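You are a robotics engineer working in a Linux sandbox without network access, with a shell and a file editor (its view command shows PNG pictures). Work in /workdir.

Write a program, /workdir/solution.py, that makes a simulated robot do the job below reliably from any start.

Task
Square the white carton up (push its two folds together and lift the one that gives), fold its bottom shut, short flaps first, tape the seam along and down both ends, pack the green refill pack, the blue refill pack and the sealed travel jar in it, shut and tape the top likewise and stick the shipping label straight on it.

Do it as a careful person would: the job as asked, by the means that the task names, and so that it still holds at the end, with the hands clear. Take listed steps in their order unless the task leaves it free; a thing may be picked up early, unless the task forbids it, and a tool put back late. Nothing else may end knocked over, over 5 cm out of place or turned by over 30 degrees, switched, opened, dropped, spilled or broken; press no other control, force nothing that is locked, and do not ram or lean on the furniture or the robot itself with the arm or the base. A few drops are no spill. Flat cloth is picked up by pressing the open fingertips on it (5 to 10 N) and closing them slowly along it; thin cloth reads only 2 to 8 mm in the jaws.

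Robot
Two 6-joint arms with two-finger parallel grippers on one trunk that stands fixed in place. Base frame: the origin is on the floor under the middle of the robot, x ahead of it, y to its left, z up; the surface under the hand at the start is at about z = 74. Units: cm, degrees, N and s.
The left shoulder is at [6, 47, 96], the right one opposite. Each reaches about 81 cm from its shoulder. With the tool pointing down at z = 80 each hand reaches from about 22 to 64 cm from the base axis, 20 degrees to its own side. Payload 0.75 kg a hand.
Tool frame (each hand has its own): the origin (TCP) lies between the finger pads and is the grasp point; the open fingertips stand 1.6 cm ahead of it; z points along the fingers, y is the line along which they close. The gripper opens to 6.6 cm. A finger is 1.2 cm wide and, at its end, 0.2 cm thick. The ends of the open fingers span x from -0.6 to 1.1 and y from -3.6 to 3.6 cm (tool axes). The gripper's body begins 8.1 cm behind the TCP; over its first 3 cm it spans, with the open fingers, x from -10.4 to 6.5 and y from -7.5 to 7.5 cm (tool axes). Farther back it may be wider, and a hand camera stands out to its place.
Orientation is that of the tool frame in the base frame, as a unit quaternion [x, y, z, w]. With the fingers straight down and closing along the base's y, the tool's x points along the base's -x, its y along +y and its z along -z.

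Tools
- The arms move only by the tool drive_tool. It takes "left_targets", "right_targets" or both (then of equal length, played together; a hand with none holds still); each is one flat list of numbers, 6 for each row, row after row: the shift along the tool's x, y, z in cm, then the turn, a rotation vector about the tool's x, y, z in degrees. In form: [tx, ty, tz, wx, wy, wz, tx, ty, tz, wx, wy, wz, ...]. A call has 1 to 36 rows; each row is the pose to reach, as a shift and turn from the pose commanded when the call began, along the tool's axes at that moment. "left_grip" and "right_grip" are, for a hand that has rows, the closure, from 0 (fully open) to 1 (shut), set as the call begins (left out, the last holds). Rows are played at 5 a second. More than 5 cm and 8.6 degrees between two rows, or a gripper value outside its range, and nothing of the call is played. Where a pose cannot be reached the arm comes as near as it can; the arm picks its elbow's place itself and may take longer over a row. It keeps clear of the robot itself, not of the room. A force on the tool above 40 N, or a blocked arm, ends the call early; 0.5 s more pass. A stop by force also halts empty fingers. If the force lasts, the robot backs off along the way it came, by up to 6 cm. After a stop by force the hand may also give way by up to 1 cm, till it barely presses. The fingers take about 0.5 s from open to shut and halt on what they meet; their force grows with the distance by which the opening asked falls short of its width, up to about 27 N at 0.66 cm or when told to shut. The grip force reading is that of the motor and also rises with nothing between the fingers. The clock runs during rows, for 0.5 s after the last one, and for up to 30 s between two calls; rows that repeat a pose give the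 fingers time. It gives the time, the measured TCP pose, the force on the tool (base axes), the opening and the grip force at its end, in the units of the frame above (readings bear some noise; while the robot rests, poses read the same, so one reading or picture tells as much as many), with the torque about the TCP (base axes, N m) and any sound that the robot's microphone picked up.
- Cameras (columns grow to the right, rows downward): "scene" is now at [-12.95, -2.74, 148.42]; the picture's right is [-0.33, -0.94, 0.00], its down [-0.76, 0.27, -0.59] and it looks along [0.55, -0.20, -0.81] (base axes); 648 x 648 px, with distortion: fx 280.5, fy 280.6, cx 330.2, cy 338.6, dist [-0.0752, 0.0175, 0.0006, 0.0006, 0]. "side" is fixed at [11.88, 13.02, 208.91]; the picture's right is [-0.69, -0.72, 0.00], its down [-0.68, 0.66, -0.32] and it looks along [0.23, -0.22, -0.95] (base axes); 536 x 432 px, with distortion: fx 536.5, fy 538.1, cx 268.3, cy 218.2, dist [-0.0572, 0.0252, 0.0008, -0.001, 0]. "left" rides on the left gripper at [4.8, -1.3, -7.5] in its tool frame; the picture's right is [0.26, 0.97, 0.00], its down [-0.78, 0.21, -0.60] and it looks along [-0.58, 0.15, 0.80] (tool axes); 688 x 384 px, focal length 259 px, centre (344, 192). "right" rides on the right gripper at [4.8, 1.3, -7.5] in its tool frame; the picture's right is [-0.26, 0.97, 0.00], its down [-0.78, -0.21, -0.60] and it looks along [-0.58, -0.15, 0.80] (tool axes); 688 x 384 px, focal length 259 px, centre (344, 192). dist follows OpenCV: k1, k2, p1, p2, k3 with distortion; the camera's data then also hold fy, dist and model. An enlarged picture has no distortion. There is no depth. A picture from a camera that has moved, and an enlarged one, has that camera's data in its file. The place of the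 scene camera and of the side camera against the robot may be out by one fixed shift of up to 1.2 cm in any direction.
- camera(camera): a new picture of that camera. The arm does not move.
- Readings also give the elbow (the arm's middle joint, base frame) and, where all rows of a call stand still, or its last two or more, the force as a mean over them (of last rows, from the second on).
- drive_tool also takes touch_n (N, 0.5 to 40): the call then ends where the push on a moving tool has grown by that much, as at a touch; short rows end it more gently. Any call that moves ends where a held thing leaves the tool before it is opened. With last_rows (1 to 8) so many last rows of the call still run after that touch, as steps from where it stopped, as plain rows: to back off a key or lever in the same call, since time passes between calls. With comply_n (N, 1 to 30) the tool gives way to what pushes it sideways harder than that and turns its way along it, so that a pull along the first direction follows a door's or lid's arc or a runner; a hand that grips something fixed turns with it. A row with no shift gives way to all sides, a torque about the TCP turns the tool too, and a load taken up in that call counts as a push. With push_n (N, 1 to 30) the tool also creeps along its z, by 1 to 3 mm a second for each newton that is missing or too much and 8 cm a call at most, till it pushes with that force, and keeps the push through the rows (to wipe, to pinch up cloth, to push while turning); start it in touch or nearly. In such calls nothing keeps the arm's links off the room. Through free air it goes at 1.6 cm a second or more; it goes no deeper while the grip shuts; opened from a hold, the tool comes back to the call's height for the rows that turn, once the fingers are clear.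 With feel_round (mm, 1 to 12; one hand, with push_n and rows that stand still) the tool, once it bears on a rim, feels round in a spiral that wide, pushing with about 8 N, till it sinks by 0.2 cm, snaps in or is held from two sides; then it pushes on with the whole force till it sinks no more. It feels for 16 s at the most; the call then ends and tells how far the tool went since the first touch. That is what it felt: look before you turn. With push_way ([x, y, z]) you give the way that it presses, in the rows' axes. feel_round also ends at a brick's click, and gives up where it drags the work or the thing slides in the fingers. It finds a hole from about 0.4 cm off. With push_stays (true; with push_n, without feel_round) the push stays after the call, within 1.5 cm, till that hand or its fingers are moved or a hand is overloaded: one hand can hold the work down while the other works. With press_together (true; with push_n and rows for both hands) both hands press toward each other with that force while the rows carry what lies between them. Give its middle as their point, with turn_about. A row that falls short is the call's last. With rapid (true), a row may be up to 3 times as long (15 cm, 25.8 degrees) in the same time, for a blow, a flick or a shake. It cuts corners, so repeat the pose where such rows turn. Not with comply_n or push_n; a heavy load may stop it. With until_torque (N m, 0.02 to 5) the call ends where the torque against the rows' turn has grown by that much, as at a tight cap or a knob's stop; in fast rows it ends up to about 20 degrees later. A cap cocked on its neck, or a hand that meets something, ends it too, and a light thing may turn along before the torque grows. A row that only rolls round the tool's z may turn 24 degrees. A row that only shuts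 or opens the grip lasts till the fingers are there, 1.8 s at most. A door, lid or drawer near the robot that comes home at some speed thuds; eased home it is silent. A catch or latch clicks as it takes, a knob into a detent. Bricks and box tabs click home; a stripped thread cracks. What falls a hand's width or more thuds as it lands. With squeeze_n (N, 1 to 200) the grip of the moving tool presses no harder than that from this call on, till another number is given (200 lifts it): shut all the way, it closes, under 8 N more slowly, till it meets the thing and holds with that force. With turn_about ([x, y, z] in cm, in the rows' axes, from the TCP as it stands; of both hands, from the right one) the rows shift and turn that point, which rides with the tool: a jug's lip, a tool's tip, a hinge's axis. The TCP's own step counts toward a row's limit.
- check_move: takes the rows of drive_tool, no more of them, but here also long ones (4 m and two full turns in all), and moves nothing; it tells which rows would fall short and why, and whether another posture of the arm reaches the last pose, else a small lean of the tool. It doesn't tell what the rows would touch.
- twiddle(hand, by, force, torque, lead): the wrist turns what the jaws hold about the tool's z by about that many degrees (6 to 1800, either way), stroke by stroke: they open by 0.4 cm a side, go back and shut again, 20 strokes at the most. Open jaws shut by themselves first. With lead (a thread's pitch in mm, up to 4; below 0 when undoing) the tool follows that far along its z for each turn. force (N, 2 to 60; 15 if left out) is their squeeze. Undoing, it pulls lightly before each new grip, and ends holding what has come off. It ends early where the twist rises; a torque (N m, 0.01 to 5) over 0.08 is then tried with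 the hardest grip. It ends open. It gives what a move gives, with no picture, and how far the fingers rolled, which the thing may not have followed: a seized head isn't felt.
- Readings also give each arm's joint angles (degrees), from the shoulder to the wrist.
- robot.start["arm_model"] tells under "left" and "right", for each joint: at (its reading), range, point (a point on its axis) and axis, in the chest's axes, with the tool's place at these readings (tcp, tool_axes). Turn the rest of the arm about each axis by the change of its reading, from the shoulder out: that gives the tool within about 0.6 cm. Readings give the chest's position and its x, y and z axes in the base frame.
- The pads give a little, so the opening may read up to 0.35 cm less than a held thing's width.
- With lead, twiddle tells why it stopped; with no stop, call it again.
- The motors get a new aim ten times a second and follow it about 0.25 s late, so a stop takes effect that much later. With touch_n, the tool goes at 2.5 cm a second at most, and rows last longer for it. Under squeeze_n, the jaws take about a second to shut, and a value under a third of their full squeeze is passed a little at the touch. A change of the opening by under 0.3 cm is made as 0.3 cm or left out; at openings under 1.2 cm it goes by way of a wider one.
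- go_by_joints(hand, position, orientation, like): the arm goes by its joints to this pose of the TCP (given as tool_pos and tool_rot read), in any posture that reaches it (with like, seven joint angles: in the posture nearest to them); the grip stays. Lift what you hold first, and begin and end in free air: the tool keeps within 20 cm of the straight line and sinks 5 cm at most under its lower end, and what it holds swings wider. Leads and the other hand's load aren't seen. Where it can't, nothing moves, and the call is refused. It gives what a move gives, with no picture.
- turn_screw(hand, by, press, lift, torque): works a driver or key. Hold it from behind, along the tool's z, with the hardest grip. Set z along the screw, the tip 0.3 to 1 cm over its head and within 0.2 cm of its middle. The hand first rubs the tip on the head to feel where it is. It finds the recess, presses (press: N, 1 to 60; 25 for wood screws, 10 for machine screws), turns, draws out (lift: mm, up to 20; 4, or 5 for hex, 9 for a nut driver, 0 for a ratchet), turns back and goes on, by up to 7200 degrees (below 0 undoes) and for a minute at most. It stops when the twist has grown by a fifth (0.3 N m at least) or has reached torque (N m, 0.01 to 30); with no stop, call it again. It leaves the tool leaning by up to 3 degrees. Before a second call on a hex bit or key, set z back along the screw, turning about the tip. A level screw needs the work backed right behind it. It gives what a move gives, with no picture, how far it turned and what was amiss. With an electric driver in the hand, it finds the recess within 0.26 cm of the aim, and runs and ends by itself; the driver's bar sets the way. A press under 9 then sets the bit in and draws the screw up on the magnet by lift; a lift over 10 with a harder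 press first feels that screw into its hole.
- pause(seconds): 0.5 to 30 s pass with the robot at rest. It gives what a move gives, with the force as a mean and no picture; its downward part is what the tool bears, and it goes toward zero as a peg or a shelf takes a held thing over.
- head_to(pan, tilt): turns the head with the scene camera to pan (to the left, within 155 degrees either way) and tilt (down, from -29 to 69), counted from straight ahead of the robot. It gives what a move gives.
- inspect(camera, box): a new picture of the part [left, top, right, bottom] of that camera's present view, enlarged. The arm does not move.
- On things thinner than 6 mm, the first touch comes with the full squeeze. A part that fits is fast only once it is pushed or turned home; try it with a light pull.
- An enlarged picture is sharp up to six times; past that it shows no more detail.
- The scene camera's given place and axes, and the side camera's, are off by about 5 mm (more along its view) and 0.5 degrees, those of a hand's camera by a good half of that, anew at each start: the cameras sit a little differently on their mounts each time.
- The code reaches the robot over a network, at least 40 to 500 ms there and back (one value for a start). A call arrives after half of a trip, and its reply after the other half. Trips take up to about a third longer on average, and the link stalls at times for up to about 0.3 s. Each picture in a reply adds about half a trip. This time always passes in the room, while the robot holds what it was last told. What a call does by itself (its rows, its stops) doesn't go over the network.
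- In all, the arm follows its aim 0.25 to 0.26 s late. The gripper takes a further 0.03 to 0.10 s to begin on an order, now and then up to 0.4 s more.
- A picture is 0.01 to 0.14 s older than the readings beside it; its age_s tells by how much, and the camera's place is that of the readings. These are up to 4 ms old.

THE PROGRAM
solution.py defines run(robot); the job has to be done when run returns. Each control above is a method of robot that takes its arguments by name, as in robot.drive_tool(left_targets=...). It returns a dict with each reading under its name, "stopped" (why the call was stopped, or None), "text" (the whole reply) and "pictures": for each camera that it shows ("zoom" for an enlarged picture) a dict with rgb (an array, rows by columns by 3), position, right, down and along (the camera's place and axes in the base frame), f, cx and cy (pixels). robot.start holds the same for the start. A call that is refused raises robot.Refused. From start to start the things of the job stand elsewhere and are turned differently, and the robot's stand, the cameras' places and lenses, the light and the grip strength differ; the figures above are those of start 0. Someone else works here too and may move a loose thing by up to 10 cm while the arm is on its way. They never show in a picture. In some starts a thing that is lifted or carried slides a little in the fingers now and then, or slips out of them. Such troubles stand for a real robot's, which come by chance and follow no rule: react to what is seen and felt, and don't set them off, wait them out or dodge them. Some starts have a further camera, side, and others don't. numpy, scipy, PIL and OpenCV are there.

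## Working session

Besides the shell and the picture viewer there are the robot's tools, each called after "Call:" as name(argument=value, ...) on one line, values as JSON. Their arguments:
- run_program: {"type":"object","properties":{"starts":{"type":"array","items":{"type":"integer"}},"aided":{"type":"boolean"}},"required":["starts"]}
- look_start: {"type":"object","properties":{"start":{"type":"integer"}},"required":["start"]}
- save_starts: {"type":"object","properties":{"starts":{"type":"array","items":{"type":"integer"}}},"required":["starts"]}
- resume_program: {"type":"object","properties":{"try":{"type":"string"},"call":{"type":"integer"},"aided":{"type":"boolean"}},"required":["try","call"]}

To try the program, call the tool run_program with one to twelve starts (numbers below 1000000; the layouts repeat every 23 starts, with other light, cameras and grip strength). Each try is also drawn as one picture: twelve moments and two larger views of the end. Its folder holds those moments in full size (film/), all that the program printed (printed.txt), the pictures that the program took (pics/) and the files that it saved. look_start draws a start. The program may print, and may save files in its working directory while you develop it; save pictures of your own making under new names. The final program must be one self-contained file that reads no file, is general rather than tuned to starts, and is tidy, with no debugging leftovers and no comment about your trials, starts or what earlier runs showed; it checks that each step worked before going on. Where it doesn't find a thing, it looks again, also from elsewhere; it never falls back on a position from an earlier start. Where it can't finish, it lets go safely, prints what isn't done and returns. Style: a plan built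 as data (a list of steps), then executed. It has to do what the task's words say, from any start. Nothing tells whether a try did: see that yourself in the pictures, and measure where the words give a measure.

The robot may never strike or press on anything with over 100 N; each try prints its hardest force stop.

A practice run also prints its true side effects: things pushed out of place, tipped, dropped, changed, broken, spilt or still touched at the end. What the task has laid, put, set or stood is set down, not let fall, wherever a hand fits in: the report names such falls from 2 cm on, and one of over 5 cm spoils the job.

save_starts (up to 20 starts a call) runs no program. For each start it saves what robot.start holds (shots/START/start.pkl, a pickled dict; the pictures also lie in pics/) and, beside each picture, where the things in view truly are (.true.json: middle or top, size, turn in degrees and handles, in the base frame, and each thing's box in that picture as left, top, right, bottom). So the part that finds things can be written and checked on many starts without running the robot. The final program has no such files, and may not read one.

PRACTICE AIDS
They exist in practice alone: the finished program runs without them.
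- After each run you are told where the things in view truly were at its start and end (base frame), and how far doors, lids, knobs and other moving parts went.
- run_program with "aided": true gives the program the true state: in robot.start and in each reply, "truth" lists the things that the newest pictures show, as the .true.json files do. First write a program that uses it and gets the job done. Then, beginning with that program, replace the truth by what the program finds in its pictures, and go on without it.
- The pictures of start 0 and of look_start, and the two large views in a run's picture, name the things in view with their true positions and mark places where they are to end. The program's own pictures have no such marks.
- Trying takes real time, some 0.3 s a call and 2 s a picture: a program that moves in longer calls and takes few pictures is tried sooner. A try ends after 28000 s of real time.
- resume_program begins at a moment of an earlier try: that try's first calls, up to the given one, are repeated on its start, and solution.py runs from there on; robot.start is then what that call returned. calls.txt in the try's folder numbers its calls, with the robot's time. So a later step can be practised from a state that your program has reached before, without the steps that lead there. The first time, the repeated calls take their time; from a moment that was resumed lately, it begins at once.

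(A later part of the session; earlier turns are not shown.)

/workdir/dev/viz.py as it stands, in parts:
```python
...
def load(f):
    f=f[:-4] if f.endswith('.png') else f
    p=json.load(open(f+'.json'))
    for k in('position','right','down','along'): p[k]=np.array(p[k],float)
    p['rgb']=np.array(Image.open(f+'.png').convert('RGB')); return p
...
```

View /workdir/tmp/m.png

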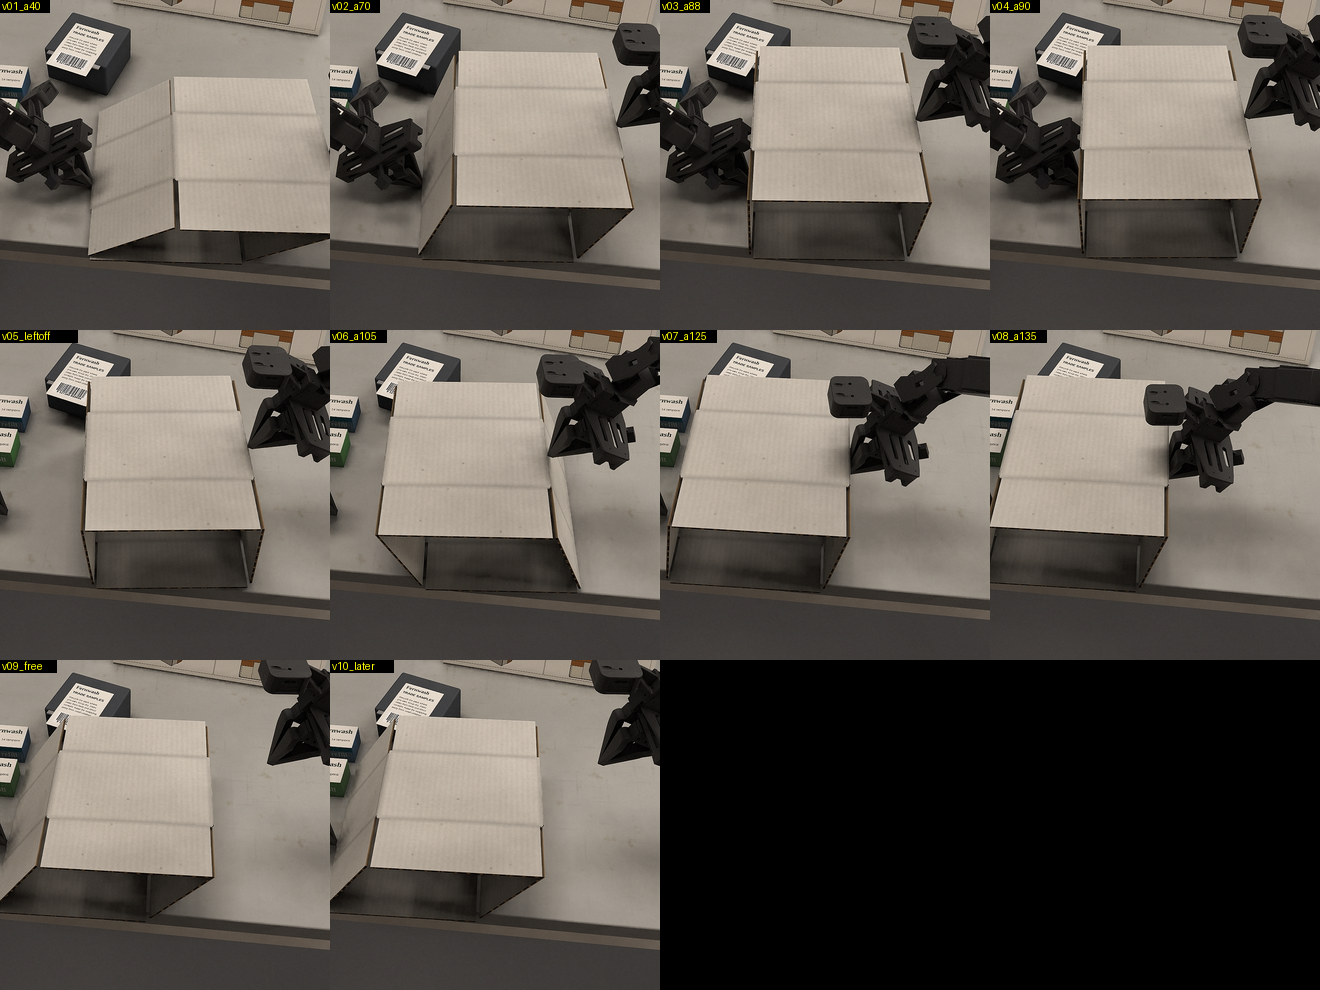

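```bash
cd /workdir; ls; ls dev runs | head -80; cat mk.sh res.sh; wc -l dev/*.py
```

```text
__pycache__
dev
mk.sh
mont.py
pics
res.sh
runs
shots
solution.py
start0
tmp
dev:
e1.py
e10.py
e11.py
e12.py
e13.py
e14.py
e2.py
e3.py
e4.py
e5.py
e6.py
e7.py
e8.py
e9.py
gun0.py
kin.py
lay.py
lib0.py
lib1.py
viz.py
x0.py

runs:
003_start0
004_start0
005_start0
006_start0
007_start0
008_start0
009_start0
010_start12
011_start12
012_start8
013_start8
014_start8
015_start12
016_start12
017_start16
018_start16
019_start8
020_start16
021_start16
022_start8
023_start8
024_start18
025_start16
026_start16
027_start16
028_start16
#!/bin/bash
cat "$@" > /workdir/solution.py
python3 -m py_compile /workdir/solution.py
#!/bin/bash
# res.sh run mark [offset]: embed a saved state
python3 - "$1" "$2" "${3:-0}" <<'P'
import sys,base64,pickle,glob
f=glob.glob('/workdir/runs/%s*/mark_%s.pkl'%(sys.argv[1],sys.argv[2]))[0]; d=pickle.load(open(f,'rb')); d['n']+=int(sys.argv[3])
open('/workdir/solution.py','a').write('\nRESUME=%r\n'%base64.b64encode(pickle.dumps(d)).decode()); print(f.split('/')[-2],'call',d['n'])
P
   14 dev/e1.py
   28 dev/e10.py
   22 dev/e11.py
   24 dev/e12.py
   30 dev/e13.py
   19 dev/e14.py
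   27 dev/e2.py
   19 dev/e3.py
   33 dev/e4.py
   12 dev/e5.py
   30 dev/e6.py
   29 dev/e7.py
   18 dev/e8.py
   18 dev/e9.py
   32 dev/gun0.py
   48 dev/kin.py
   36 dev/lay.py
   72 dev/lib0.py
  161 dev/lib1.py
   38 dev/viz.py
   43 dev/x0.py
  753 total
```

```bash
cd /workdir; cat dev/lib1.py dev/gun0.py dev/x0.py dev/e14.py
```

```text
import numpy as np
from scipy.spatial.transform import Rotation as Rot
np.set_printoptions(precision=2, suppress=True, linewidth=160)
X,Y,Z=np.eye(3)
def unit(v):
    v=np.asarray(v,float); return v/np.linalg.norm(v)
def frame(z,y):
    z=unit(z); y=np.asarray(y,float); y=unit(y-z*(y@z)); return np.column_stack([np.cross(y,z),y,z])
def rot(axis,deg):
    x,y,z=unit(axis); a=np.radians(deg); K=np.array([[0,-z,y],[z,0,-x],[-y,x,0]])
    return np.eye(3)+np.sin(a)*K+(1-np.cos(a))*K@K
def rotvec(R): return np.degrees(Rot.from_matrix(R).as_rotvec())
DOWN=frame(-Z,Y)
SH={'left':np.array([6,47,96.]),'right':np.array([6,-47,96.])}
SG={'left':np.array([-1,1,1,-1,1,-1.]),'right':np.ones(6)}
LO=np.array([-175,-104,2,-175,-105,-175.]); HI=np.array([175,70,178,175,126,175.])
UP,FORE,HAND,BEND=30.594,30.0,19.97,11.31
TOOL=frame(X,Y)
def chain(h,q):
    q=np.array(q,float)*SG[h]
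    R=rot(Z,q[0]); e=SH[h]+R@rot(Y,q[1]+BEND)@Z*UP
    R=R@rot(Y,q[1]+q[2]-90); w=e+R@X*FORE
    R=R@rot(X,q[3])@rot(Y,q[4])@rot(X,q[5])
    return e,w,w+R@X*HAND,R@TOOL
def fk(h,q): return chain(h,q)[2:]
def ik(h,p,R):
    w=np.array(p,float)-R[:,2]*HAND-SH[h]
    r=np.hypot(w[0],w[1]); d=np.hypot(r,w[2]); c=(d*d-UP*UP-FORE*FORE)/(2*UP*FORE)
    if abs(c)>1: return []
    g=np.arccos(c); q0=np.degrees(np.arctan2(w[1],w[0]))
    q1=np.degrees(np.arctan2(r,w[2])-np.arctan2(FORE*np.sin(g),UP+FORE*np.cos(g)))-BEND
    q2=np.degrees(g)+BEND
    M=(rot(Z,q0)@rot(Y,q1+q2-90)).T@R@TOOL.T
    out=[]
    for s in(1,-1):
        q4=s*np.degrees(np.arccos(np.clip(M[0,0],-1,1)))
        q3=np.degrees(np.arctan2(s*M[1,0],-s*M[2,0])); q5=np.degrees(np.arctan2(s*M[0,1],s*M[0,2]))
        out.append(np.array([q0,q1,q2,q3,q4,q5])*SG[h])
    return out
def margin(q): return min((q-LO).min(),(HI-q).min())
import cv2, time
from PIL import Image
def project(p,P):
    P=np.asarray(P,float)-p['position']
    a=P@p['right']/(P@p['along']); b=P@p['down']/(P@p['along'])
    if 'dist' in p:
        k1,k2,p1,p2,k3=p['dist']; r2=a*a+b*b; g=1+k1*r2+k2*r2*r2
        a,b=a*g+2*p1*a*b+p2*(r2+2*a*a), b*g+p1*(r2+2*b*b)+2*p2*a*b
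    return np.stack([p['f']*a+p['cx'],p.get('fy',p['f'])*b+p['cy']],-1)
def V(*a): return np.array(a,float)
class Bot:
    def __init__(s,robot):
        s.r=robot; s.last=robot.start; s.cmd={h:s.pose(h) for h in('left','right')}; s.cams=dict(robot.start.get('pictures') or {}); s.tr={}; s.note(robot.start); s.k=0
    def note(s,r):
        for t in r.get('truth',[]) or []: s.tr[t['name'].replace('white carton ','')]=dict(t,time=r.get('time',s.last['time']))
    def pose(s,h): return np.array(s.last[h+'_tool_pos']),Rot.from_quat(s.last[h+'_tool_rot']).as_matrix()
    def q(s,h): return np.delete(s.last[h+'_joint angles'],2)
    def rows(s,h,path):
        p0,R0=s.cmd[h]
        return [float(x) for p,R in path for x in (*(R0.T@(p-p0)),*rotvec(R0.T@R))]
    def play(s,paths,lg=None,rg=None,**kw):
        N=max(len(p) for p in paths.values())
        paths={h:p+[p[-1]]*(N-len(p)) for h,p in paths.items()}
        for h in paths:
            q=s.q(h)
            for i,(p,R) in enumerate(paths[h]):
                c=ik(h,p,R)
                if not c: print('!! unreachable',h,i,p); break
                q=min(c,key=lambda k:np.abs(k-q).sum())
                if margin(q)<0: print('!! limit',h,i,q); break
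        for a in range(0,N,36):
            args=dict(kw)
            for h in paths: args[h+'_targets']=s.rows(h,paths[h][a:a+36])
            if lg is not None: args['left_grip']=lg
            if rg is not None: args['right_grip']=rg
            s.last=s.r.drive_tool(**args); s.note(s.last)
            extra=[l for l in s.last['text'].split('\n') if not l.startswith(('stops so far','time','left_','right_','left joints','right joints','chest','head'))]
            extra=[l for l in extra if 'changed by as much' not in l]
            if extra: print('TEXT',extra)
            if s.last['stopped'] or 'out of reach' in s.last['text']:
                for h in paths: s.cmd[h]=s.pose(h)
                break
            for h in paths: s.cmd[h]=paths[h][a:a+36][-1]
        return s.last
    def go(s,left=None,right=None,step=3.0,turn=7.0,hold=0,**kw):
        way={h:w for h,w in(('left',left),('right',right)) if w is not None}
        for h in way:
            if isinstance(way[h],tuple): way[h]=[way[h]]
        n=len(next(iter(way.values()))); paths={h:[] for h in way}; cur={h:s.cmd[h] for h in way}
        for i in range(n):
            tg={h:(np.array(way[h][i][0],float) if way[h][i][0] is not None else cur[h][0], way[h][i][1] if way[h][i][1] is not None else cur[h][1]) for h in way}
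            k=max(1,*[int(np.ceil(max(np.linalg.norm(tg[h][0]-cur[h][0])/step,np.linalg.norm(rotvec(cur[h][1].T@tg[h][1]))/turn))) for h in way])
            for h in way:
                w=rotvec(cur[h][1].T@tg[h][1])
                for j in range(1,k+1):
                    paths[h].append((cur[h][0]+(tg[h][0]-cur[h][0])*j/k, cur[h][1]@Rot.from_rotvec(np.radians(w)*j/k).as_matrix()))
                cur[h]=tg[h]
        for h in way: paths[h]+= [paths[h][-1]]*hold
        return s.play(paths,**kw)
    def by(s,left=None,right=None,**kw):
        return s.go(left=None if left is None else (s.cmd['left'][0]+left,None),right=None if right is None else (s.cmd['right'][0]+right,None),**kw)
    def grip(s,h,g,**kw): return s.go(**{h:(None,None),h[0]+'g':g},hold=4,**kw)
    def rep(s,tag='',hs=('left','right')):
        if isinstance(hs,str): hs=[hs]
        for h in hs:
            p,R=s.pose(h)
            print(tag,'t=%.1f'%s.last['time'],h[0],p,'err',p-s.cmd[h][0],np.round(rotvec(R@s.cmd[h][1].T),1),'F',s.last[h+'_contact_force'],'T',s.last[h+'_ft_torque'],'w',s.last[h+'_width'],'q',np.round(s.q(h)).astype(int))
    def save(s,p,name):
        import json
        s.k+=1; n='v%02d_%s'%(s.k,name); Image.fromarray(p['rgb']).save(n+'.png')
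        json.dump({k:(v.tolist() if hasattr(v,'tolist') else v) for k,v in p.items() if k!='rgb'},open(n+'.json','w'))
    def cam(s,c,name=None):
        r=s.r.camera(camera=c); s.note(r); s.cams[c]=r['pictures'][c]
        if name: s.save(s.cams[c],name)
        return s.cams[c]
    def zoom(s,c,P,half,name=None):
        p=s.cam(c) if c in('left','right') or c not in s.cams else s.cams[c]
        u,v=project(p,P); d=(np.array(P)-p['position'])@p['along']; h=p['f']*half/d
        H,W=p['rgb'].shape[:2]; hw=h*W/H
        u=np.clip(u,hw,W-hw); v=np.clip(v,h,H-h)
        r=s.r.inspect(camera=c,box=[int(max(0,u-hw)),int(max(0,v-h)),int(min(W,u+hw)),int(min(H,v+h))]); s.note(r)
        z=r['pictures']['zoom']
        if name: s.save(z,name)
        return z
    def show(s,*names):
        for n in names:
            t=s.tr.get(n)
            if t: print('    ',n,{k:v for k,v in t.items() if k in('centre','yaw','tilt','handles','now','time','size','pivot')})
    def angles(s):
        print('    ',' '.join('%s=%d'%(''.join(w[:2] if i==0 else w[0] for i,w in enumerate(n.split())),t['now']) for n,t in sorted(s.tr.items()) if 'now' in t and t['time']>=s.last['time']-0.01), [(t['centre'],t['yaw'],t['tilt']) for n,t in s.tr.items() if n=='white carton'])

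    def best(s,h,p,R,q=None,home=False):
        q=s.q(h) if q is None else q
        c=[k for k in ik(h,p,R) if margin(k)>0]
        if not c: print('!! no posture',h,p,ik(h,p,R)); raise SystemExit
        return min(c,key=lambda k:abs(k[3])+0.3*abs(k[5]) if home else np.abs(k-q).sum())
    def jpath(s,h,qs,step=3.0,turn=7.0):
        q=s.best(h,*s.cmd[h]) if abs(s.q(h)[4])>8 else s.q(h); path=[]
        for k in qs:
            S=[fk(h,q+(k-q)*t) for t in np.linspace(0,1,11)]
            n=int(np.ceil(max(1,np.abs(k-q).max()/10,*[10*max(np.linalg.norm(A[0]-B[0])/step,np.linalg.norm(rotvec(A[1].T@B[1]))/turn) for A,B in zip(S,S[1:])])))
            path+=[fk(h,q+(k-q)*j/n) for j in range(1,n+1)]; q=k
        return path
    def jgo(s,left=None,right=None,step=3.0,turn=7.0,**kw):
        return s.play({h:s.jpath(h,[s.best(h,*w,home=True)],step,turn) for h,w in(('left',left),('right',right)) if w is not None},**kw)
    def mark(s,name,**v):
        import pickle
        pickle.dump(dict(n=s.r.n,cmd=s.cmd,tr=s.tr,v=v),open('mark_%s.pkl'%name,'wb')); print('MARK',name,s.r.n)
class Count:
    def __init__(s,r,n=0): s._r=r; s.n=n; s.start=r.start; s.Refused=r.Refused
    def __getattr__(s,k):
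        f=getattr(s._r,k)
        def g(**kw):
            s.n+=1; return f(**kw)
        return g
def bot(robot):
    import pickle,base64
    st=pickle.loads(base64.b64decode(RESUME)) if 'RESUME' in globals() else None
    b=Bot(Count(robot,st['n'] if st else 0)); b.v={}
    if st: b.cmd=st['cmd']; b.tr=st['tr']; b.v=st['v']
    return b
def gunpose(b):
    b.cam('side'); t=b.tr['blue tape gun']; H=np.array(t['handles'][0]); C=np.array(t['centre']); print('    gun',H,C-H,t['yaw'],t['tilt']); return H,C
def pickgun(b):
    H,C=gunpose(b)
    a=rot(Z,b.tr['blue tape gun']['yaw'])@X; bb=np.cross(Z,a)
    def tool(p): return frame(rot(bb,p)@a,bb)
    R=tool(90); P=H
    b.go(right=(P+Z*10,R),rg=0.2)
    b.go(right=(P,R),step=1.5)
    b.grip('right',1)
    N=H+a*24-Z*2.9
    def at(th): return N+rot(bb,th)@(P-N)
    b.go(right=[(at(t)+Z*1.5-a*t/70*(H[0]-24),tool(90-t/70*25)) for t in range(10,71,10)],step=1.5)
    b.by(right=[0,0,4],step=1)
    b.go(right=(V(34,-50,104),DOWN),step=1.5,turn=4); gunpose(b)
O=V(0,-3.8,23.15)
def gun(roller,lean,yaw=0,side=0):
    R=rot(Z,yaw)@rot(Y,side)@rot(X,lean)@DOWN; return np.array(roller)-R@O,R
def press(b,h,d,F,step=0.4,n=14):
    d=unit(d)
    for i in range(n):
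        b.by(**{h:d*step})
        if -np.array(b.last[h+'_contact_force'])@d>F: break
    b.rep('press',h)

def seek(b,h,d,step=0.5,n=16,back=0.0,verbose=False):
    d=unit(d); b.by(**{h:d*1.2},step=0.6); S=[b.pose(h)[0]@d]
    for i in range(n):
        b.by(**{h:d*step}); S.append(b.pose(h)[0]@d)
        if len(S)>2 and S[-1]-S[-3]<step*0.9: break
    print('seek',h,np.diff(S)); b.rep('seek',h)
    return b.pose(h)[0]
def cs(a): return np.cos(np.radians(a))
def sn(a): return np.sin(np.radians(a))
def things(b,name):
    return [t for t in b.r.camera(camera='side')['truth'] if t['name']==name]
def flatframe(b):
    b.cam('side'); b.cam('scene')
    t=b.tr.get('white carton')
    if t: u=rot(Z,t['yaw'])@X; C=np.array(t['centre'])
    else:
        t=b.tr['left wall']; u=unit((np.array(t['pivot'])-np.array(t['centre']))*[1,1,0]); C=np.array(t['centre'])+u*3.5
    C[2]=74; return C,u,np.cross(Z,u)
def clear(b):
    T=things(b,'refill pack')+things(b,'sealed travel jar')
    spots=[V(46,30,0),V(54,30,0),V(36,34,0)]
    T=sorted(T[:2],key=lambda t:-t['centre'][0])[::-1]+T[2:]
    for t,s in zip(T[::-1],spots[::-1]):
        c=np.array(t['centre']); jar='jar' in t['name']
        a=rot(Z,t['yaw'])@X if not jar else -Y
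        if a[1]>0: a=-a
        R=frame(-Z,np.cross(Z,a)); P=c+Z*(3 if jar else 0.8)
        b.go(left=(P*[1,1,0]+Z*92,R),lg=0); b.go(left=(P,R),step=2,hold=1); b.grip('left',1)
        R2=frame(-Z,X); s=s+Z*(P[2]+0.3)
        b.go(left=[(P*[1,1,0]+Z*93,R),(s*[1,1,0]+Z*93,R2),(s,R2)]); b.grip('left',0); b.go(left=(s*[1,1,0]+Z*93,R2))
def sync(b,h):
    p,R=b.pose(h)
    b.last=b.r.go_by_joints(hand=h,position=[float(x) for x in p],orientation=[float(x) for x in Rot.from_matrix(R).as_quat()],like=b.last[h+'_joint angles']); b.cmd[h]=(p,R)
def touch(b,h,d,dist,F=5,step=0.3):
    d=unit(d); p0,R=b.cmd[h]
    b.go(**{h:(p0+d*dist,R)},step=step,touch_n=F)
    if b.last['stopped']: b.cmd[h]=(p0+d*((b.pose(h)[0]-p0)@d),R)
    return bool(b.last['stopped'])
def drag(b,C1,yaw1):
    C,u,v=flatframe(b); u1=rot(Z,yaw1)@X
    def P(C,u,z): return (C+u*9+Z*(z+1.6),frame(-Z,-u))
    b.go(right=P(C,u,10),rg=0); b.go(right=P(C,u,3),step=2); touch(b,'right',-Z,4); z=b.pose('right')[0][2]-1.6-74
    b.go(right=P(C,u,z-1.5),step=0.5); b.rep('press','right')
    b.go(right=P(C1,u1,z-1.5),step=1,turn=3); b.rep('dragged','right'); b.go(right=P(C1,u1,10))
    print('drag',z,C1,yaw1,flatframe(b)[0],b.tr['white carton']['yaw'])
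def tip(h,p,tilt,mode,u,off=0):
    v=np.cross(Z,u); s=1 if h=='left' else -1
    z=-Z*cs(tilt)+s*u*sn(tilt)
    R=frame(z,v*s) if mode=='v' else frame(z,np.cross(z,-v))
    return np.array(p)-1.6*z+off*R[:,1],R
def run(robot):
    b=bot(robot); b.cam('scene')
    C,u,v=flatframe(b); zr=1.37; u0=rot(Z,-84)@X
    rh=lambda p,t=35:tip('right',p,t,'v',u0)
    b.cmd['right']=(b.pose('right')[0]-V(0.74,-3.19,-0.7),rh(C)[1])
    def look(n):
        b.zoom('scene',C+u*0+Z*6,24,n); b.cam('side'); b.angles()
    p=b.pose('right')[0]+1.6*b.pose('right')[1][:,2]; fold=C+u*(11+15*cs(17))+Z*(0.35+15*sn(17)); off=p-fold; print('off',off@u,off@v,off[2])
    off=off-v*(off@v)
    def arc(th,r=15,push=0): return C+u*(11+r*cs(th)-push)+Z*(r*sn(th)+0.35)+off
    for ths in ([25,32,40],[50,60,70],[80,88]):
        b.go(right=[rh(arc(th,14.8,1.5)) for th in ths],step=0.7); b.rep('arc','right'); look('a%d'%ths[-1])
    b.mark('a88',C=C,u=u,v=v,off=off)
    b.go(right=rh(arc(90,13.5,1)),step=0.4); look('a90')
    b.by(left=-u*14+Z*2); look('leftoff')
    for ths in ([95,105],[115,125],[135]):
        b.go(right=[rh(arc(th,14,1)) for th in ths],step=0.7); b.rep('arc','right'); look('a%d'%ths[-1])
    b.go(right=[rh(arc(th,15.5)) for th in (120,100)],step=0.7); b.by(right=u*4+Z*5); look('free')
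    b.r.pause(seconds=10); look('later'); b.mark('end')
```

```bash
cd /workdir; ls start0/pics; cat start0/pics/000_side.true.json 2>/dev/null | head -c 6000; echo; ls shots/0 shots/0/pics
```

```text
000_left.json
000_left.png
000_right.json
000_right.png
000_scene.json
000_scene.png
000_side.json
000_side.png

shots/0:
pics
start.pkl

shots/0/pics:
000_left.json
000_left.png
000_left.true.json
000_right.json
000_right.png
000_right.true.json
000_scene.json
000_scene.png
000_scene.true.json
000_side.json
000_side.png
000_side.true.json
```

View /workdir/start0/pics/000_scene.png

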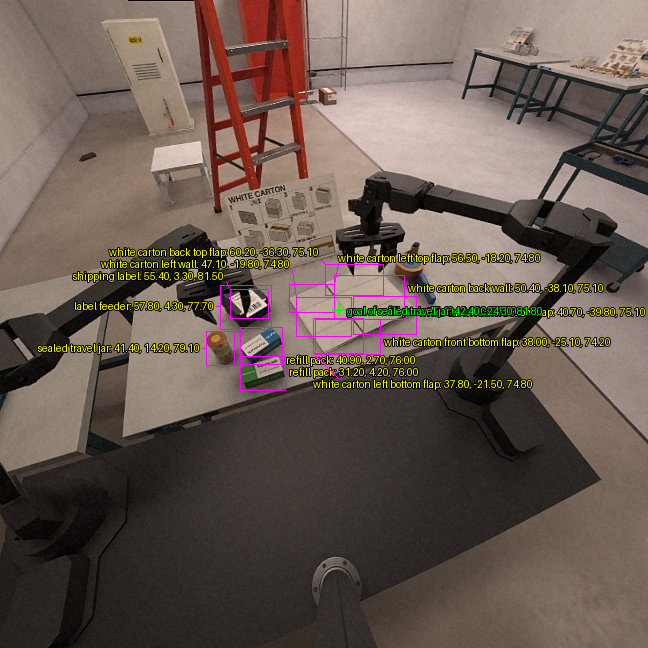

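```bash
cd /workdir; cat runs/028_start16/printed.txt; ls runs/028_start16
```

```text
off 0.3715450333640463 0.022417512614069365 0.6079867789391784
arc t=137.4 r [ 39.42 -25.07  85.32] err [ 0.44 -2.1  -0.46] [-1.4  1.3 -3.6] F [0.0, -10.4, -3.5] T [-0.09, -0.14, -0.15] w 0.0 q [  18   17  117   47   48 -108]
     babf=0 batf=0 baw=143 frbf=0 lebf=0 letf=0 lew=36 ribf=0 ritf=0 riw=36 [([37.4, -0.9, 74.2], -86.0, 0)]
arc t=141.2 r [ 39.4  -18.01  90.8 ] err [ 0.86 -1.3   0.62] [-0.4  0.2 -3. ] F [-6.5, -9.2, 6.0] T [-0.01, -0.06, -0.11] w 0.0 q [ 27  14 109  43  50 -92]
     babf=0 batf=0 baw=108 frbf=0 lebf=0 letf=0 lew=71 ribf=0 ritf=0 riw=71 [([37.6, -1.0, 74.2], -85.0, 0)]
arc t=143.9 r [ 39.24 -13.74  91.72] err [ 1.02 -1.56  0.66] [-0.6  0.1 -2.5] F [-11.5, -16.4, 9.2] T [0.04, -0.12, -0.07] w 0.0 q [ 33  17 103  40  50 -84]
     babf=0 batf=0 baw=91 frbf=0 lebf=0 letf=0 lew=88 ribf=0 ritf=0 riw=88 [([37.8, -1.0, 74.3], -85.0, 1)]
MARK a88 12
     babf=0 batf=0 baw=89 frbf=0 lebf=0 letf=0 lew=90 ribf=0 ritf=0 riw=90 [([38.1, -1.2, 74.3], -84.0, 1)]
     babf=0 batf=0 baw=86 frbf=0 lebf=0 letf=0 lew=93 ribf=0 ritf=0 riw=93 [([38.1, -1.2, 74.2], -84.0, 0)]
arc t=150.9 r [38.46 -8.7  90.82] err [ 0.49 -0.16  1.03] [ 0.4 -0.  -1.8] F [-3.7, -4.2, 8.4] T [0.08, 0.11, 0.01] w 0.0 q [ 39  21  98  41  47 -80]
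     babf=0 batf=0 baw=69 frbf=0 lebf=0 letf=0 lew=110 ribf=0 ritf=0 riw=110 [([37.6, -1.5, 74.2], -86.0, 0)]
arc t=153.7 r [37.63 -4.62 87.65] err [-0.03 -0.47 -0.09] [-1.1  1.  -1. ] F [-8.4, -7.8, 0.8] T [0.02, 0.25, 0.09] w 0.0 q [ 44  29  92  40  45 -76]
     babf=0 batf=0 baw=102 frbf=0 lebf=0 letf=0 lew=78 ribf=0 ritf=0 riw=78 [([37.0, 10.7, 74.2], -88.0, 0)]
arc t=155.8 r [37.7  -2.96 86.13] err [ 0.17 -0.68 -0.04] [-1.2  0.9 -1.3] F [-7.7, -9.7, 2.1] T [-0.02, 0.22, 0.15] w 0.0 q [ 45  32  89  40  43 -75]
     babf=0 batf=0 baw=101 frbf=0 lebf=0 letf=0 lew=78 ribf=0 ritf=0 riw=78 [([36.9, 12.1, 74.2], -88.0, 0)]
     batf=0 baw=121 frbf=0 frtf=0 lebf=0 letf=0 lew=58 ribf=0 ritf=0 riw=58 [([36.9, 12.1, 74.2], -88.0, 0)]
     batf=0 baw=121 frbf=0 frtf=0 lebf=0 letf=0 lew=58 ribf=0 ritf=0 riw=58 [([36.9, 12.1, 74.2], -88.0, 0)]
MARK end 34
calls.txt
film
film.png
mark_a88.pkl
mark_end.pkl
pics
printed.txt
solution.py
v01_a40.json
v01_a40.png
v02_a70.json
v02_a70.png
v03_a88.json
v03_a88.png
v04_a90.json
v04_a90.png
v05_leftoff.json
v05_leftoff.png
v06_a105.json
v06_a105.png
v07_a125.json
v07_a125.png
v08_a135.json
v08_a135.png
v09_free.json
v09_free.png
v10_later.json
v10_later.png
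```

```bash
cd /workdir; python3 -c "
import json
for t in json.load(open('shots/0/pics/000_side.true.json')):
    print({k:v for k,v in t.items() if k!='box'})
" 2>&1 | head -40; cat dev/lay.py dev/viz.py mont.py; ls tmp
```

```text
Traceback (most recent call last):
  File "<string>", line 4, in <module>
    print({k:v for k,v in t.items() if k!='box'})
                          ^^^^^^^
AttributeError: 'str' object has no attribute 'items'
import json,glob,pickle,numpy as np,cv2
def truth(s):
    T={}
    for f in sorted(glob.glob(f'/workdir/shots/{s}/pics/*true.json')):
        d=json.load(open(f)); L=[v for v in d.values() if isinstance(v,list)][0]
        for t in L:
            n=t['name']
            if n=='refill pack': n+=str(t['centre'][:2])
            T[n]=t
    return T
def rect(c,sz,yaw):
    a=np.radians(yaw); u=np.array([np.cos(a),np.sin(a)]); v=np.array([-u[1],u[0]])
    return np.array([np.array(c[:2])+u*i*sz[0]/2+v*j*sz[1]/2 for i,j in((1,1),(1,-1),(-1,-1),(-1,1))])
if __name__=='__main__':
    S=3.0; ims=[]
    for s in range(23):
        T=truth(s); im=np.full((int(65*S),int(125*S),3),255,np.uint8)
        px=lambda P:np.round(np.stack([(50-np.array(P)[...,1])*S,(80-np.array(P)[...,0])*S],-1)).astype(np.int32)
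        for x in range(20,80,10): cv2.line(im,tuple(px([x,50])),tuple(px([x,-75])),(230,230,230))
        for y in range(-70,50,10): cv2.line(im,tuple(px([15,y])),tuple(px([80,y])),(230,230,230) if y else (160,160,160))
        cv2.circle(im,tuple(px([6,47])),int(60*S),(255,180,180)); cv2.circle(im,tuple(px([6,47])),int(76*S),(255,180,180)); cv2.circle(im,tuple(px([6,-47])),int(60*S),(180,255,180))
        for n,t in T.items():
            if n=='white carton':
                a=np.radians(t['yaw']); u=np.array([np.cos(a),np.sin(a)])
                cv2.polylines(im,[px(rect(np.array(t['centre'][:2])+7.5*u,(37,27.5),t['yaw']))],True,(0,0,0))
            elif n.startswith('refill'): cv2.fillPoly(im,[px(rect(t['centre'],t['size'],t['yaw']))],(0,160,0))
            elif 'jar' in n: cv2.circle(im,tuple(px(t['centre'][:2])),int(2.8*S),(0,120,220),-1)
            elif 'feeder' in n: cv2.polylines(im,[px(rect(t['centre'],t['size'],t['yaw']))],True,(60,60,60),2)
            elif 'label' in n: cv2.polylines(im,[px(rect(t['centre'],t['size'],t['yaw']))],True,(200,0,200))
            elif 'gun' in n:
                a=np.radians(t['yaw']); u=np.array([np.cos(a),np.sin(a)]); v=np.array([-u[1],u[0]]); H=np.array(t['handles'][0][:2])
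                cv2.fillPoly(im,[px(rect(H,(12.8,2.3),t['yaw']))],(255,0,0)); cv2.circle(im,tuple(px(H+12.6*u+2.4*v)),int(5.4*S),(0,140,255),2); cv2.circle(im,tuple(px(H+23.15*u-3.8*v)),int(1.2*S),(0,0,0),-1)
            elif 'white' not in n: print(s,n,t.get('centre'),t.get('size'))
        cv2.putText(im,str(s),(3,14),0,0.5,(0,0,255),1); cv2.rectangle(im,(0,0),(im.shape[1]-1,im.shape[0]-1),(0,0,0)); ims.append(im)
    ims.append(ims[0]*0)
    cv2.imwrite('/workdir/tmp/m.png',np.vstack([np.hstack(ims[i:i+4]) for i in range(0,24,4)]))
import json, numpy as np, cv2
from PIL import Image, ImageDraw
def load(f):
    f=f[:-4] if f.endswith('.png') else f
    p=json.load(open(f+'.json'))
    for k in('position','right','down','along'): p[k]=np.array(p[k],float)
    p['rgb']=np.array(Image.open(f+'.png').convert('RGB')); return p
def project(p,P):
    P=np.asarray(P,float)-p['position']
    a=P@p['right']/(P@p['along']); b=P@p['down']/(P@p['along'])
    if 'dist' in p:
        k1,k2,p1,p2,k3=p['dist']; r2=a*a+b*b; g=1+k1*r2+k2*r2*r2
        a,b=a*g+2*p1*a*b+p2*(r2+2*a*a), b*g+p1*(r2+2*b*b)+2*p2*a*b
    return np.stack([p['f']*a+p['cx'],p.get('fy',p['f'])*b+p['cy']],-1)
def ray(p,uv):
    uv=np.asarray(uv,float)
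    d=p['along']+((uv[...,0:1]-p['cx'])/p['f'])*p['right']+((uv[...,1:2]-p['cy'])/p['f'])*p['down']
    return d/np.linalg.norm(d,axis=-1,keepdims=True)
def onz(p,uv,z):
    d=ray(p,uv); return p['position']+d*((z-p['position'][2])/d[...,2:3])
def tri(obs):
    A=np.zeros((3,3)); b=np.zeros(3)
    for p,uv in obs:
        d=ray(p,uv); M=np.eye(3)-np.outer(d,d); A+=M; b+=M@p['position']
    return np.linalg.solve(A,b)
def ortho(p,z,x0,x1,y0,y1,s,grid=0):
    xs=np.arange(x1,x0,-1/s); ys=np.arange(y1,y0,-1/s)
    X,Y=np.meshgrid(xs,ys,indexing='ij')
    uv=project(p,np.stack([X,Y,np.full_like(X,z)],-1)).astype('f4')
    im=cv2.remap(p['rgb'],uv[...,0],uv[...,1],cv2.INTER_CUBIC)
    if grid:
        for x in range(int(np.ceil(x0)),int(x1)+1):
            if x%grid==0:
                cv2.putText(im,str(x),(0,int((x1-x)*s)),0,0.4,(255,0,0),1)
                for y in range(int(np.ceil(y0)),int(y1)+1):
                    if y%grid==0:
                        cv2.circle(im,(round((y1-y)*s),round((x1-x)*s)),1,(255,0,0),-1); cv2.putText(im,str(y),(int((y1-y)*s),10),0,0.35,(255,0,0),1)
    return im
#!/usr/bin/env python3
import sys,glob,os
from PIL import Image, ImageDraw
# usage: mont.py out cols height files...
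out,cols,H=sys.argv[1],int(sys.argv[2]),int(sys.argv[3]); fs=sys.argv[4:]
ims=[]
for f in fs:
    im=Image.open(f).convert('RGB'); im=im.resize((round(im.width*H/im.height),H),Image.LANCZOS)
    d=ImageDraw.Draw(im); t=os.path.basename(f)[:-4]; d.rectangle([0,0,7*len(t),12],fill=(0,0,0)); d.text((2,0),t,fill=(255,255,0)); ims.append(im)
rows=[ims[i:i+cols] for i in range(0,len(ims),cols)]
W=max(sum(i.width for i in r) for r in rows)
M=Image.new('RGB',(W,H*len(rows)))
for j,r in enumerate(rows):
    x=0
    for i in r: M.paste(i,(x,j*H)); x+=i.width
M.save(out); print(M.size)
a.py
lay0.png
lay1.png
m.png
m2.png
o.py
sheet.py
sheet2.py
```

```bash
cd /workdir; python3 -c "
import json
d=json.load(open('shots/0/pics/000_side.true.json'))
for k,v in d.items():
    if isinstance(v,list):
        for t in v: print({k:v for k,v in t.items() if k!='box'})
    else: print(k,v)
" 2>&1 | head -40; python3 dev/lay.py
```

```text
time_s 0.0
{'name': 'white carton', 'centre': [47.8, -23.3, 74.2], 'size': [22.0, 12.1, 0.4], 'yaw': -80.0, 'tilt': 0, 'foot_top_z': [74.0, 74.3]}
{'name': 'refill pack', 'centre': [31.2, 4.2, 76.0], 'size': [11.5, 5.2, 4.0], 'yaw': -88.0, 'tilt': 0, 'foot_top_z': [74.0, 78.0]}
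{'name': 'white carton inside', 'top': [42.4, -24.3, 81.8], 'size': [20.8, 13.8], 'yaw': -80.0}
{'name': 'refill pack', 'centre': [40.9, 2.7, 76.0], 'size': [11.5, 5.2, 4.0], 'yaw': 113.0, 'tilt': 0, 'foot_top_z': [74.0, 78.0]}
{'name': 'sealed travel jar', 'centre': [41.4, 14.2, 79.1], 'size': [5.6, 5.6, 10.2], 'yaw': -78.0, 'tilt': 0, 'foot_top_z': [74.0, 84.2]}
{'name': 'shipping label', 'centre': [55.4, 3.3, 81.5], 'size': [7.6, 11.4, 0.0], 'yaw': -67.0, 'tilt': 0, 'foot_top_z': [81.4, 81.6]}
{'name': 'white carton left bottom flap', 'centre': [37.8, -21.5, 74.8], 'handles': [[35.3, -24.4, 74.9]], 'moves': 'turns', 'axis': [0.18, -0.98, 0.03], 'pivot': [41.6, -20.9, 74.8], 'now': 0.0, 'shut_open': [90.0, 0.0]}
{'name': 'white carton front bottom flap', 'centre': [38.0, -25.1, 74.2], 'handles': [[34.5, -22.1, 74.2]], 'moves': 'turns', 'axis': [-0.18, 0.98, 0.0], 'pivot': [41.8, -24.4, 74.2], 'now': 0.0, 'shut_open': [90.0, 0.0]}
{'name': 'white carton back bottom flap', 'centre': [40.7, -39.8, 75.1], 'handles': [[38.4, -43.8, 75.1]], 'moves': 'turns', 'axis': [0.18, -0.98, 0.0], 'pivot': [44.5, -39.1, 75.1], 'now': 0.0, 'shut_open': [90.0, 0.0]}
{'name': 'white carton left wall', 'centre': [47.1, -19.8, 74.8], 'moves': 'turns', 'axis': [-0.98, -0.18, 0.0], 'pivot': [48.5, -27.2, 74.9], 'now': 2.0, 'shut_open': [90.0, 0.0]}
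{'name': 'label feeder', 'centre': [57.8, 4.3, 77.7], 'size': [12.0, 11.8, 7.5], 'yaw': -67.0, 'tilt': 0, 'foot_top_z': [74.0, 81.5]}
{'name': 'white carton back wall', 'centre': [50.4, -38.1, 75.1], 'moves': 'turns', 'axis': [-0.98, -0.18, 0.0], 'pivot': [52.4, -48.9, 74.9], 'now': 178.0, 'shut_open': [90.0, 0.0]}
{'name': 'white carton left top flap', 'centre': [56.5, -18.2, 74.8], 'handles': [[59.4, -17.6, 74.8]], 'moves': 'turns', 'axis': [-0.18, 0.98, -0.03], 'pivot': [52.7, -18.8, 74.8], 'now': 0.0, 'shut_open': [90.0, 0.0]}
{'name': 'white carton front top flap', 'centre': [57.5, -21.5, 74.2], 'handles': [[60.4, -21.0, 74.2]], 'moves': 'turns', 'axis': [0.18, -0.98, 0.0], 'pivot': [53.7, -22.2, 74.2], 'now': 0.0, 'shut_open': [90.0, 0.0]}
{'name': 'white carton back top flap', 'centre': [60.2, -36.3, 75.1], 'handles': [[63.1, -35.8, 75.1]], 'moves': 'turns', 'axis': [-0.18, 0.98, 0.0], 'pivot': [56.4, -37.0, 75.1], 'now': 0.0, 'shut_open': [90.0, 0.0]}
4 leaflet [69.8, -19.6, 87.3] [42.0, 19.3, 26.5]
10 leaflet [72.7, -18.5, 87.3] [42.0, 19.3, 26.5]
15 leaflet [77.8, -29.5, 87.3] [42.0, 19.3, 26.5]
```

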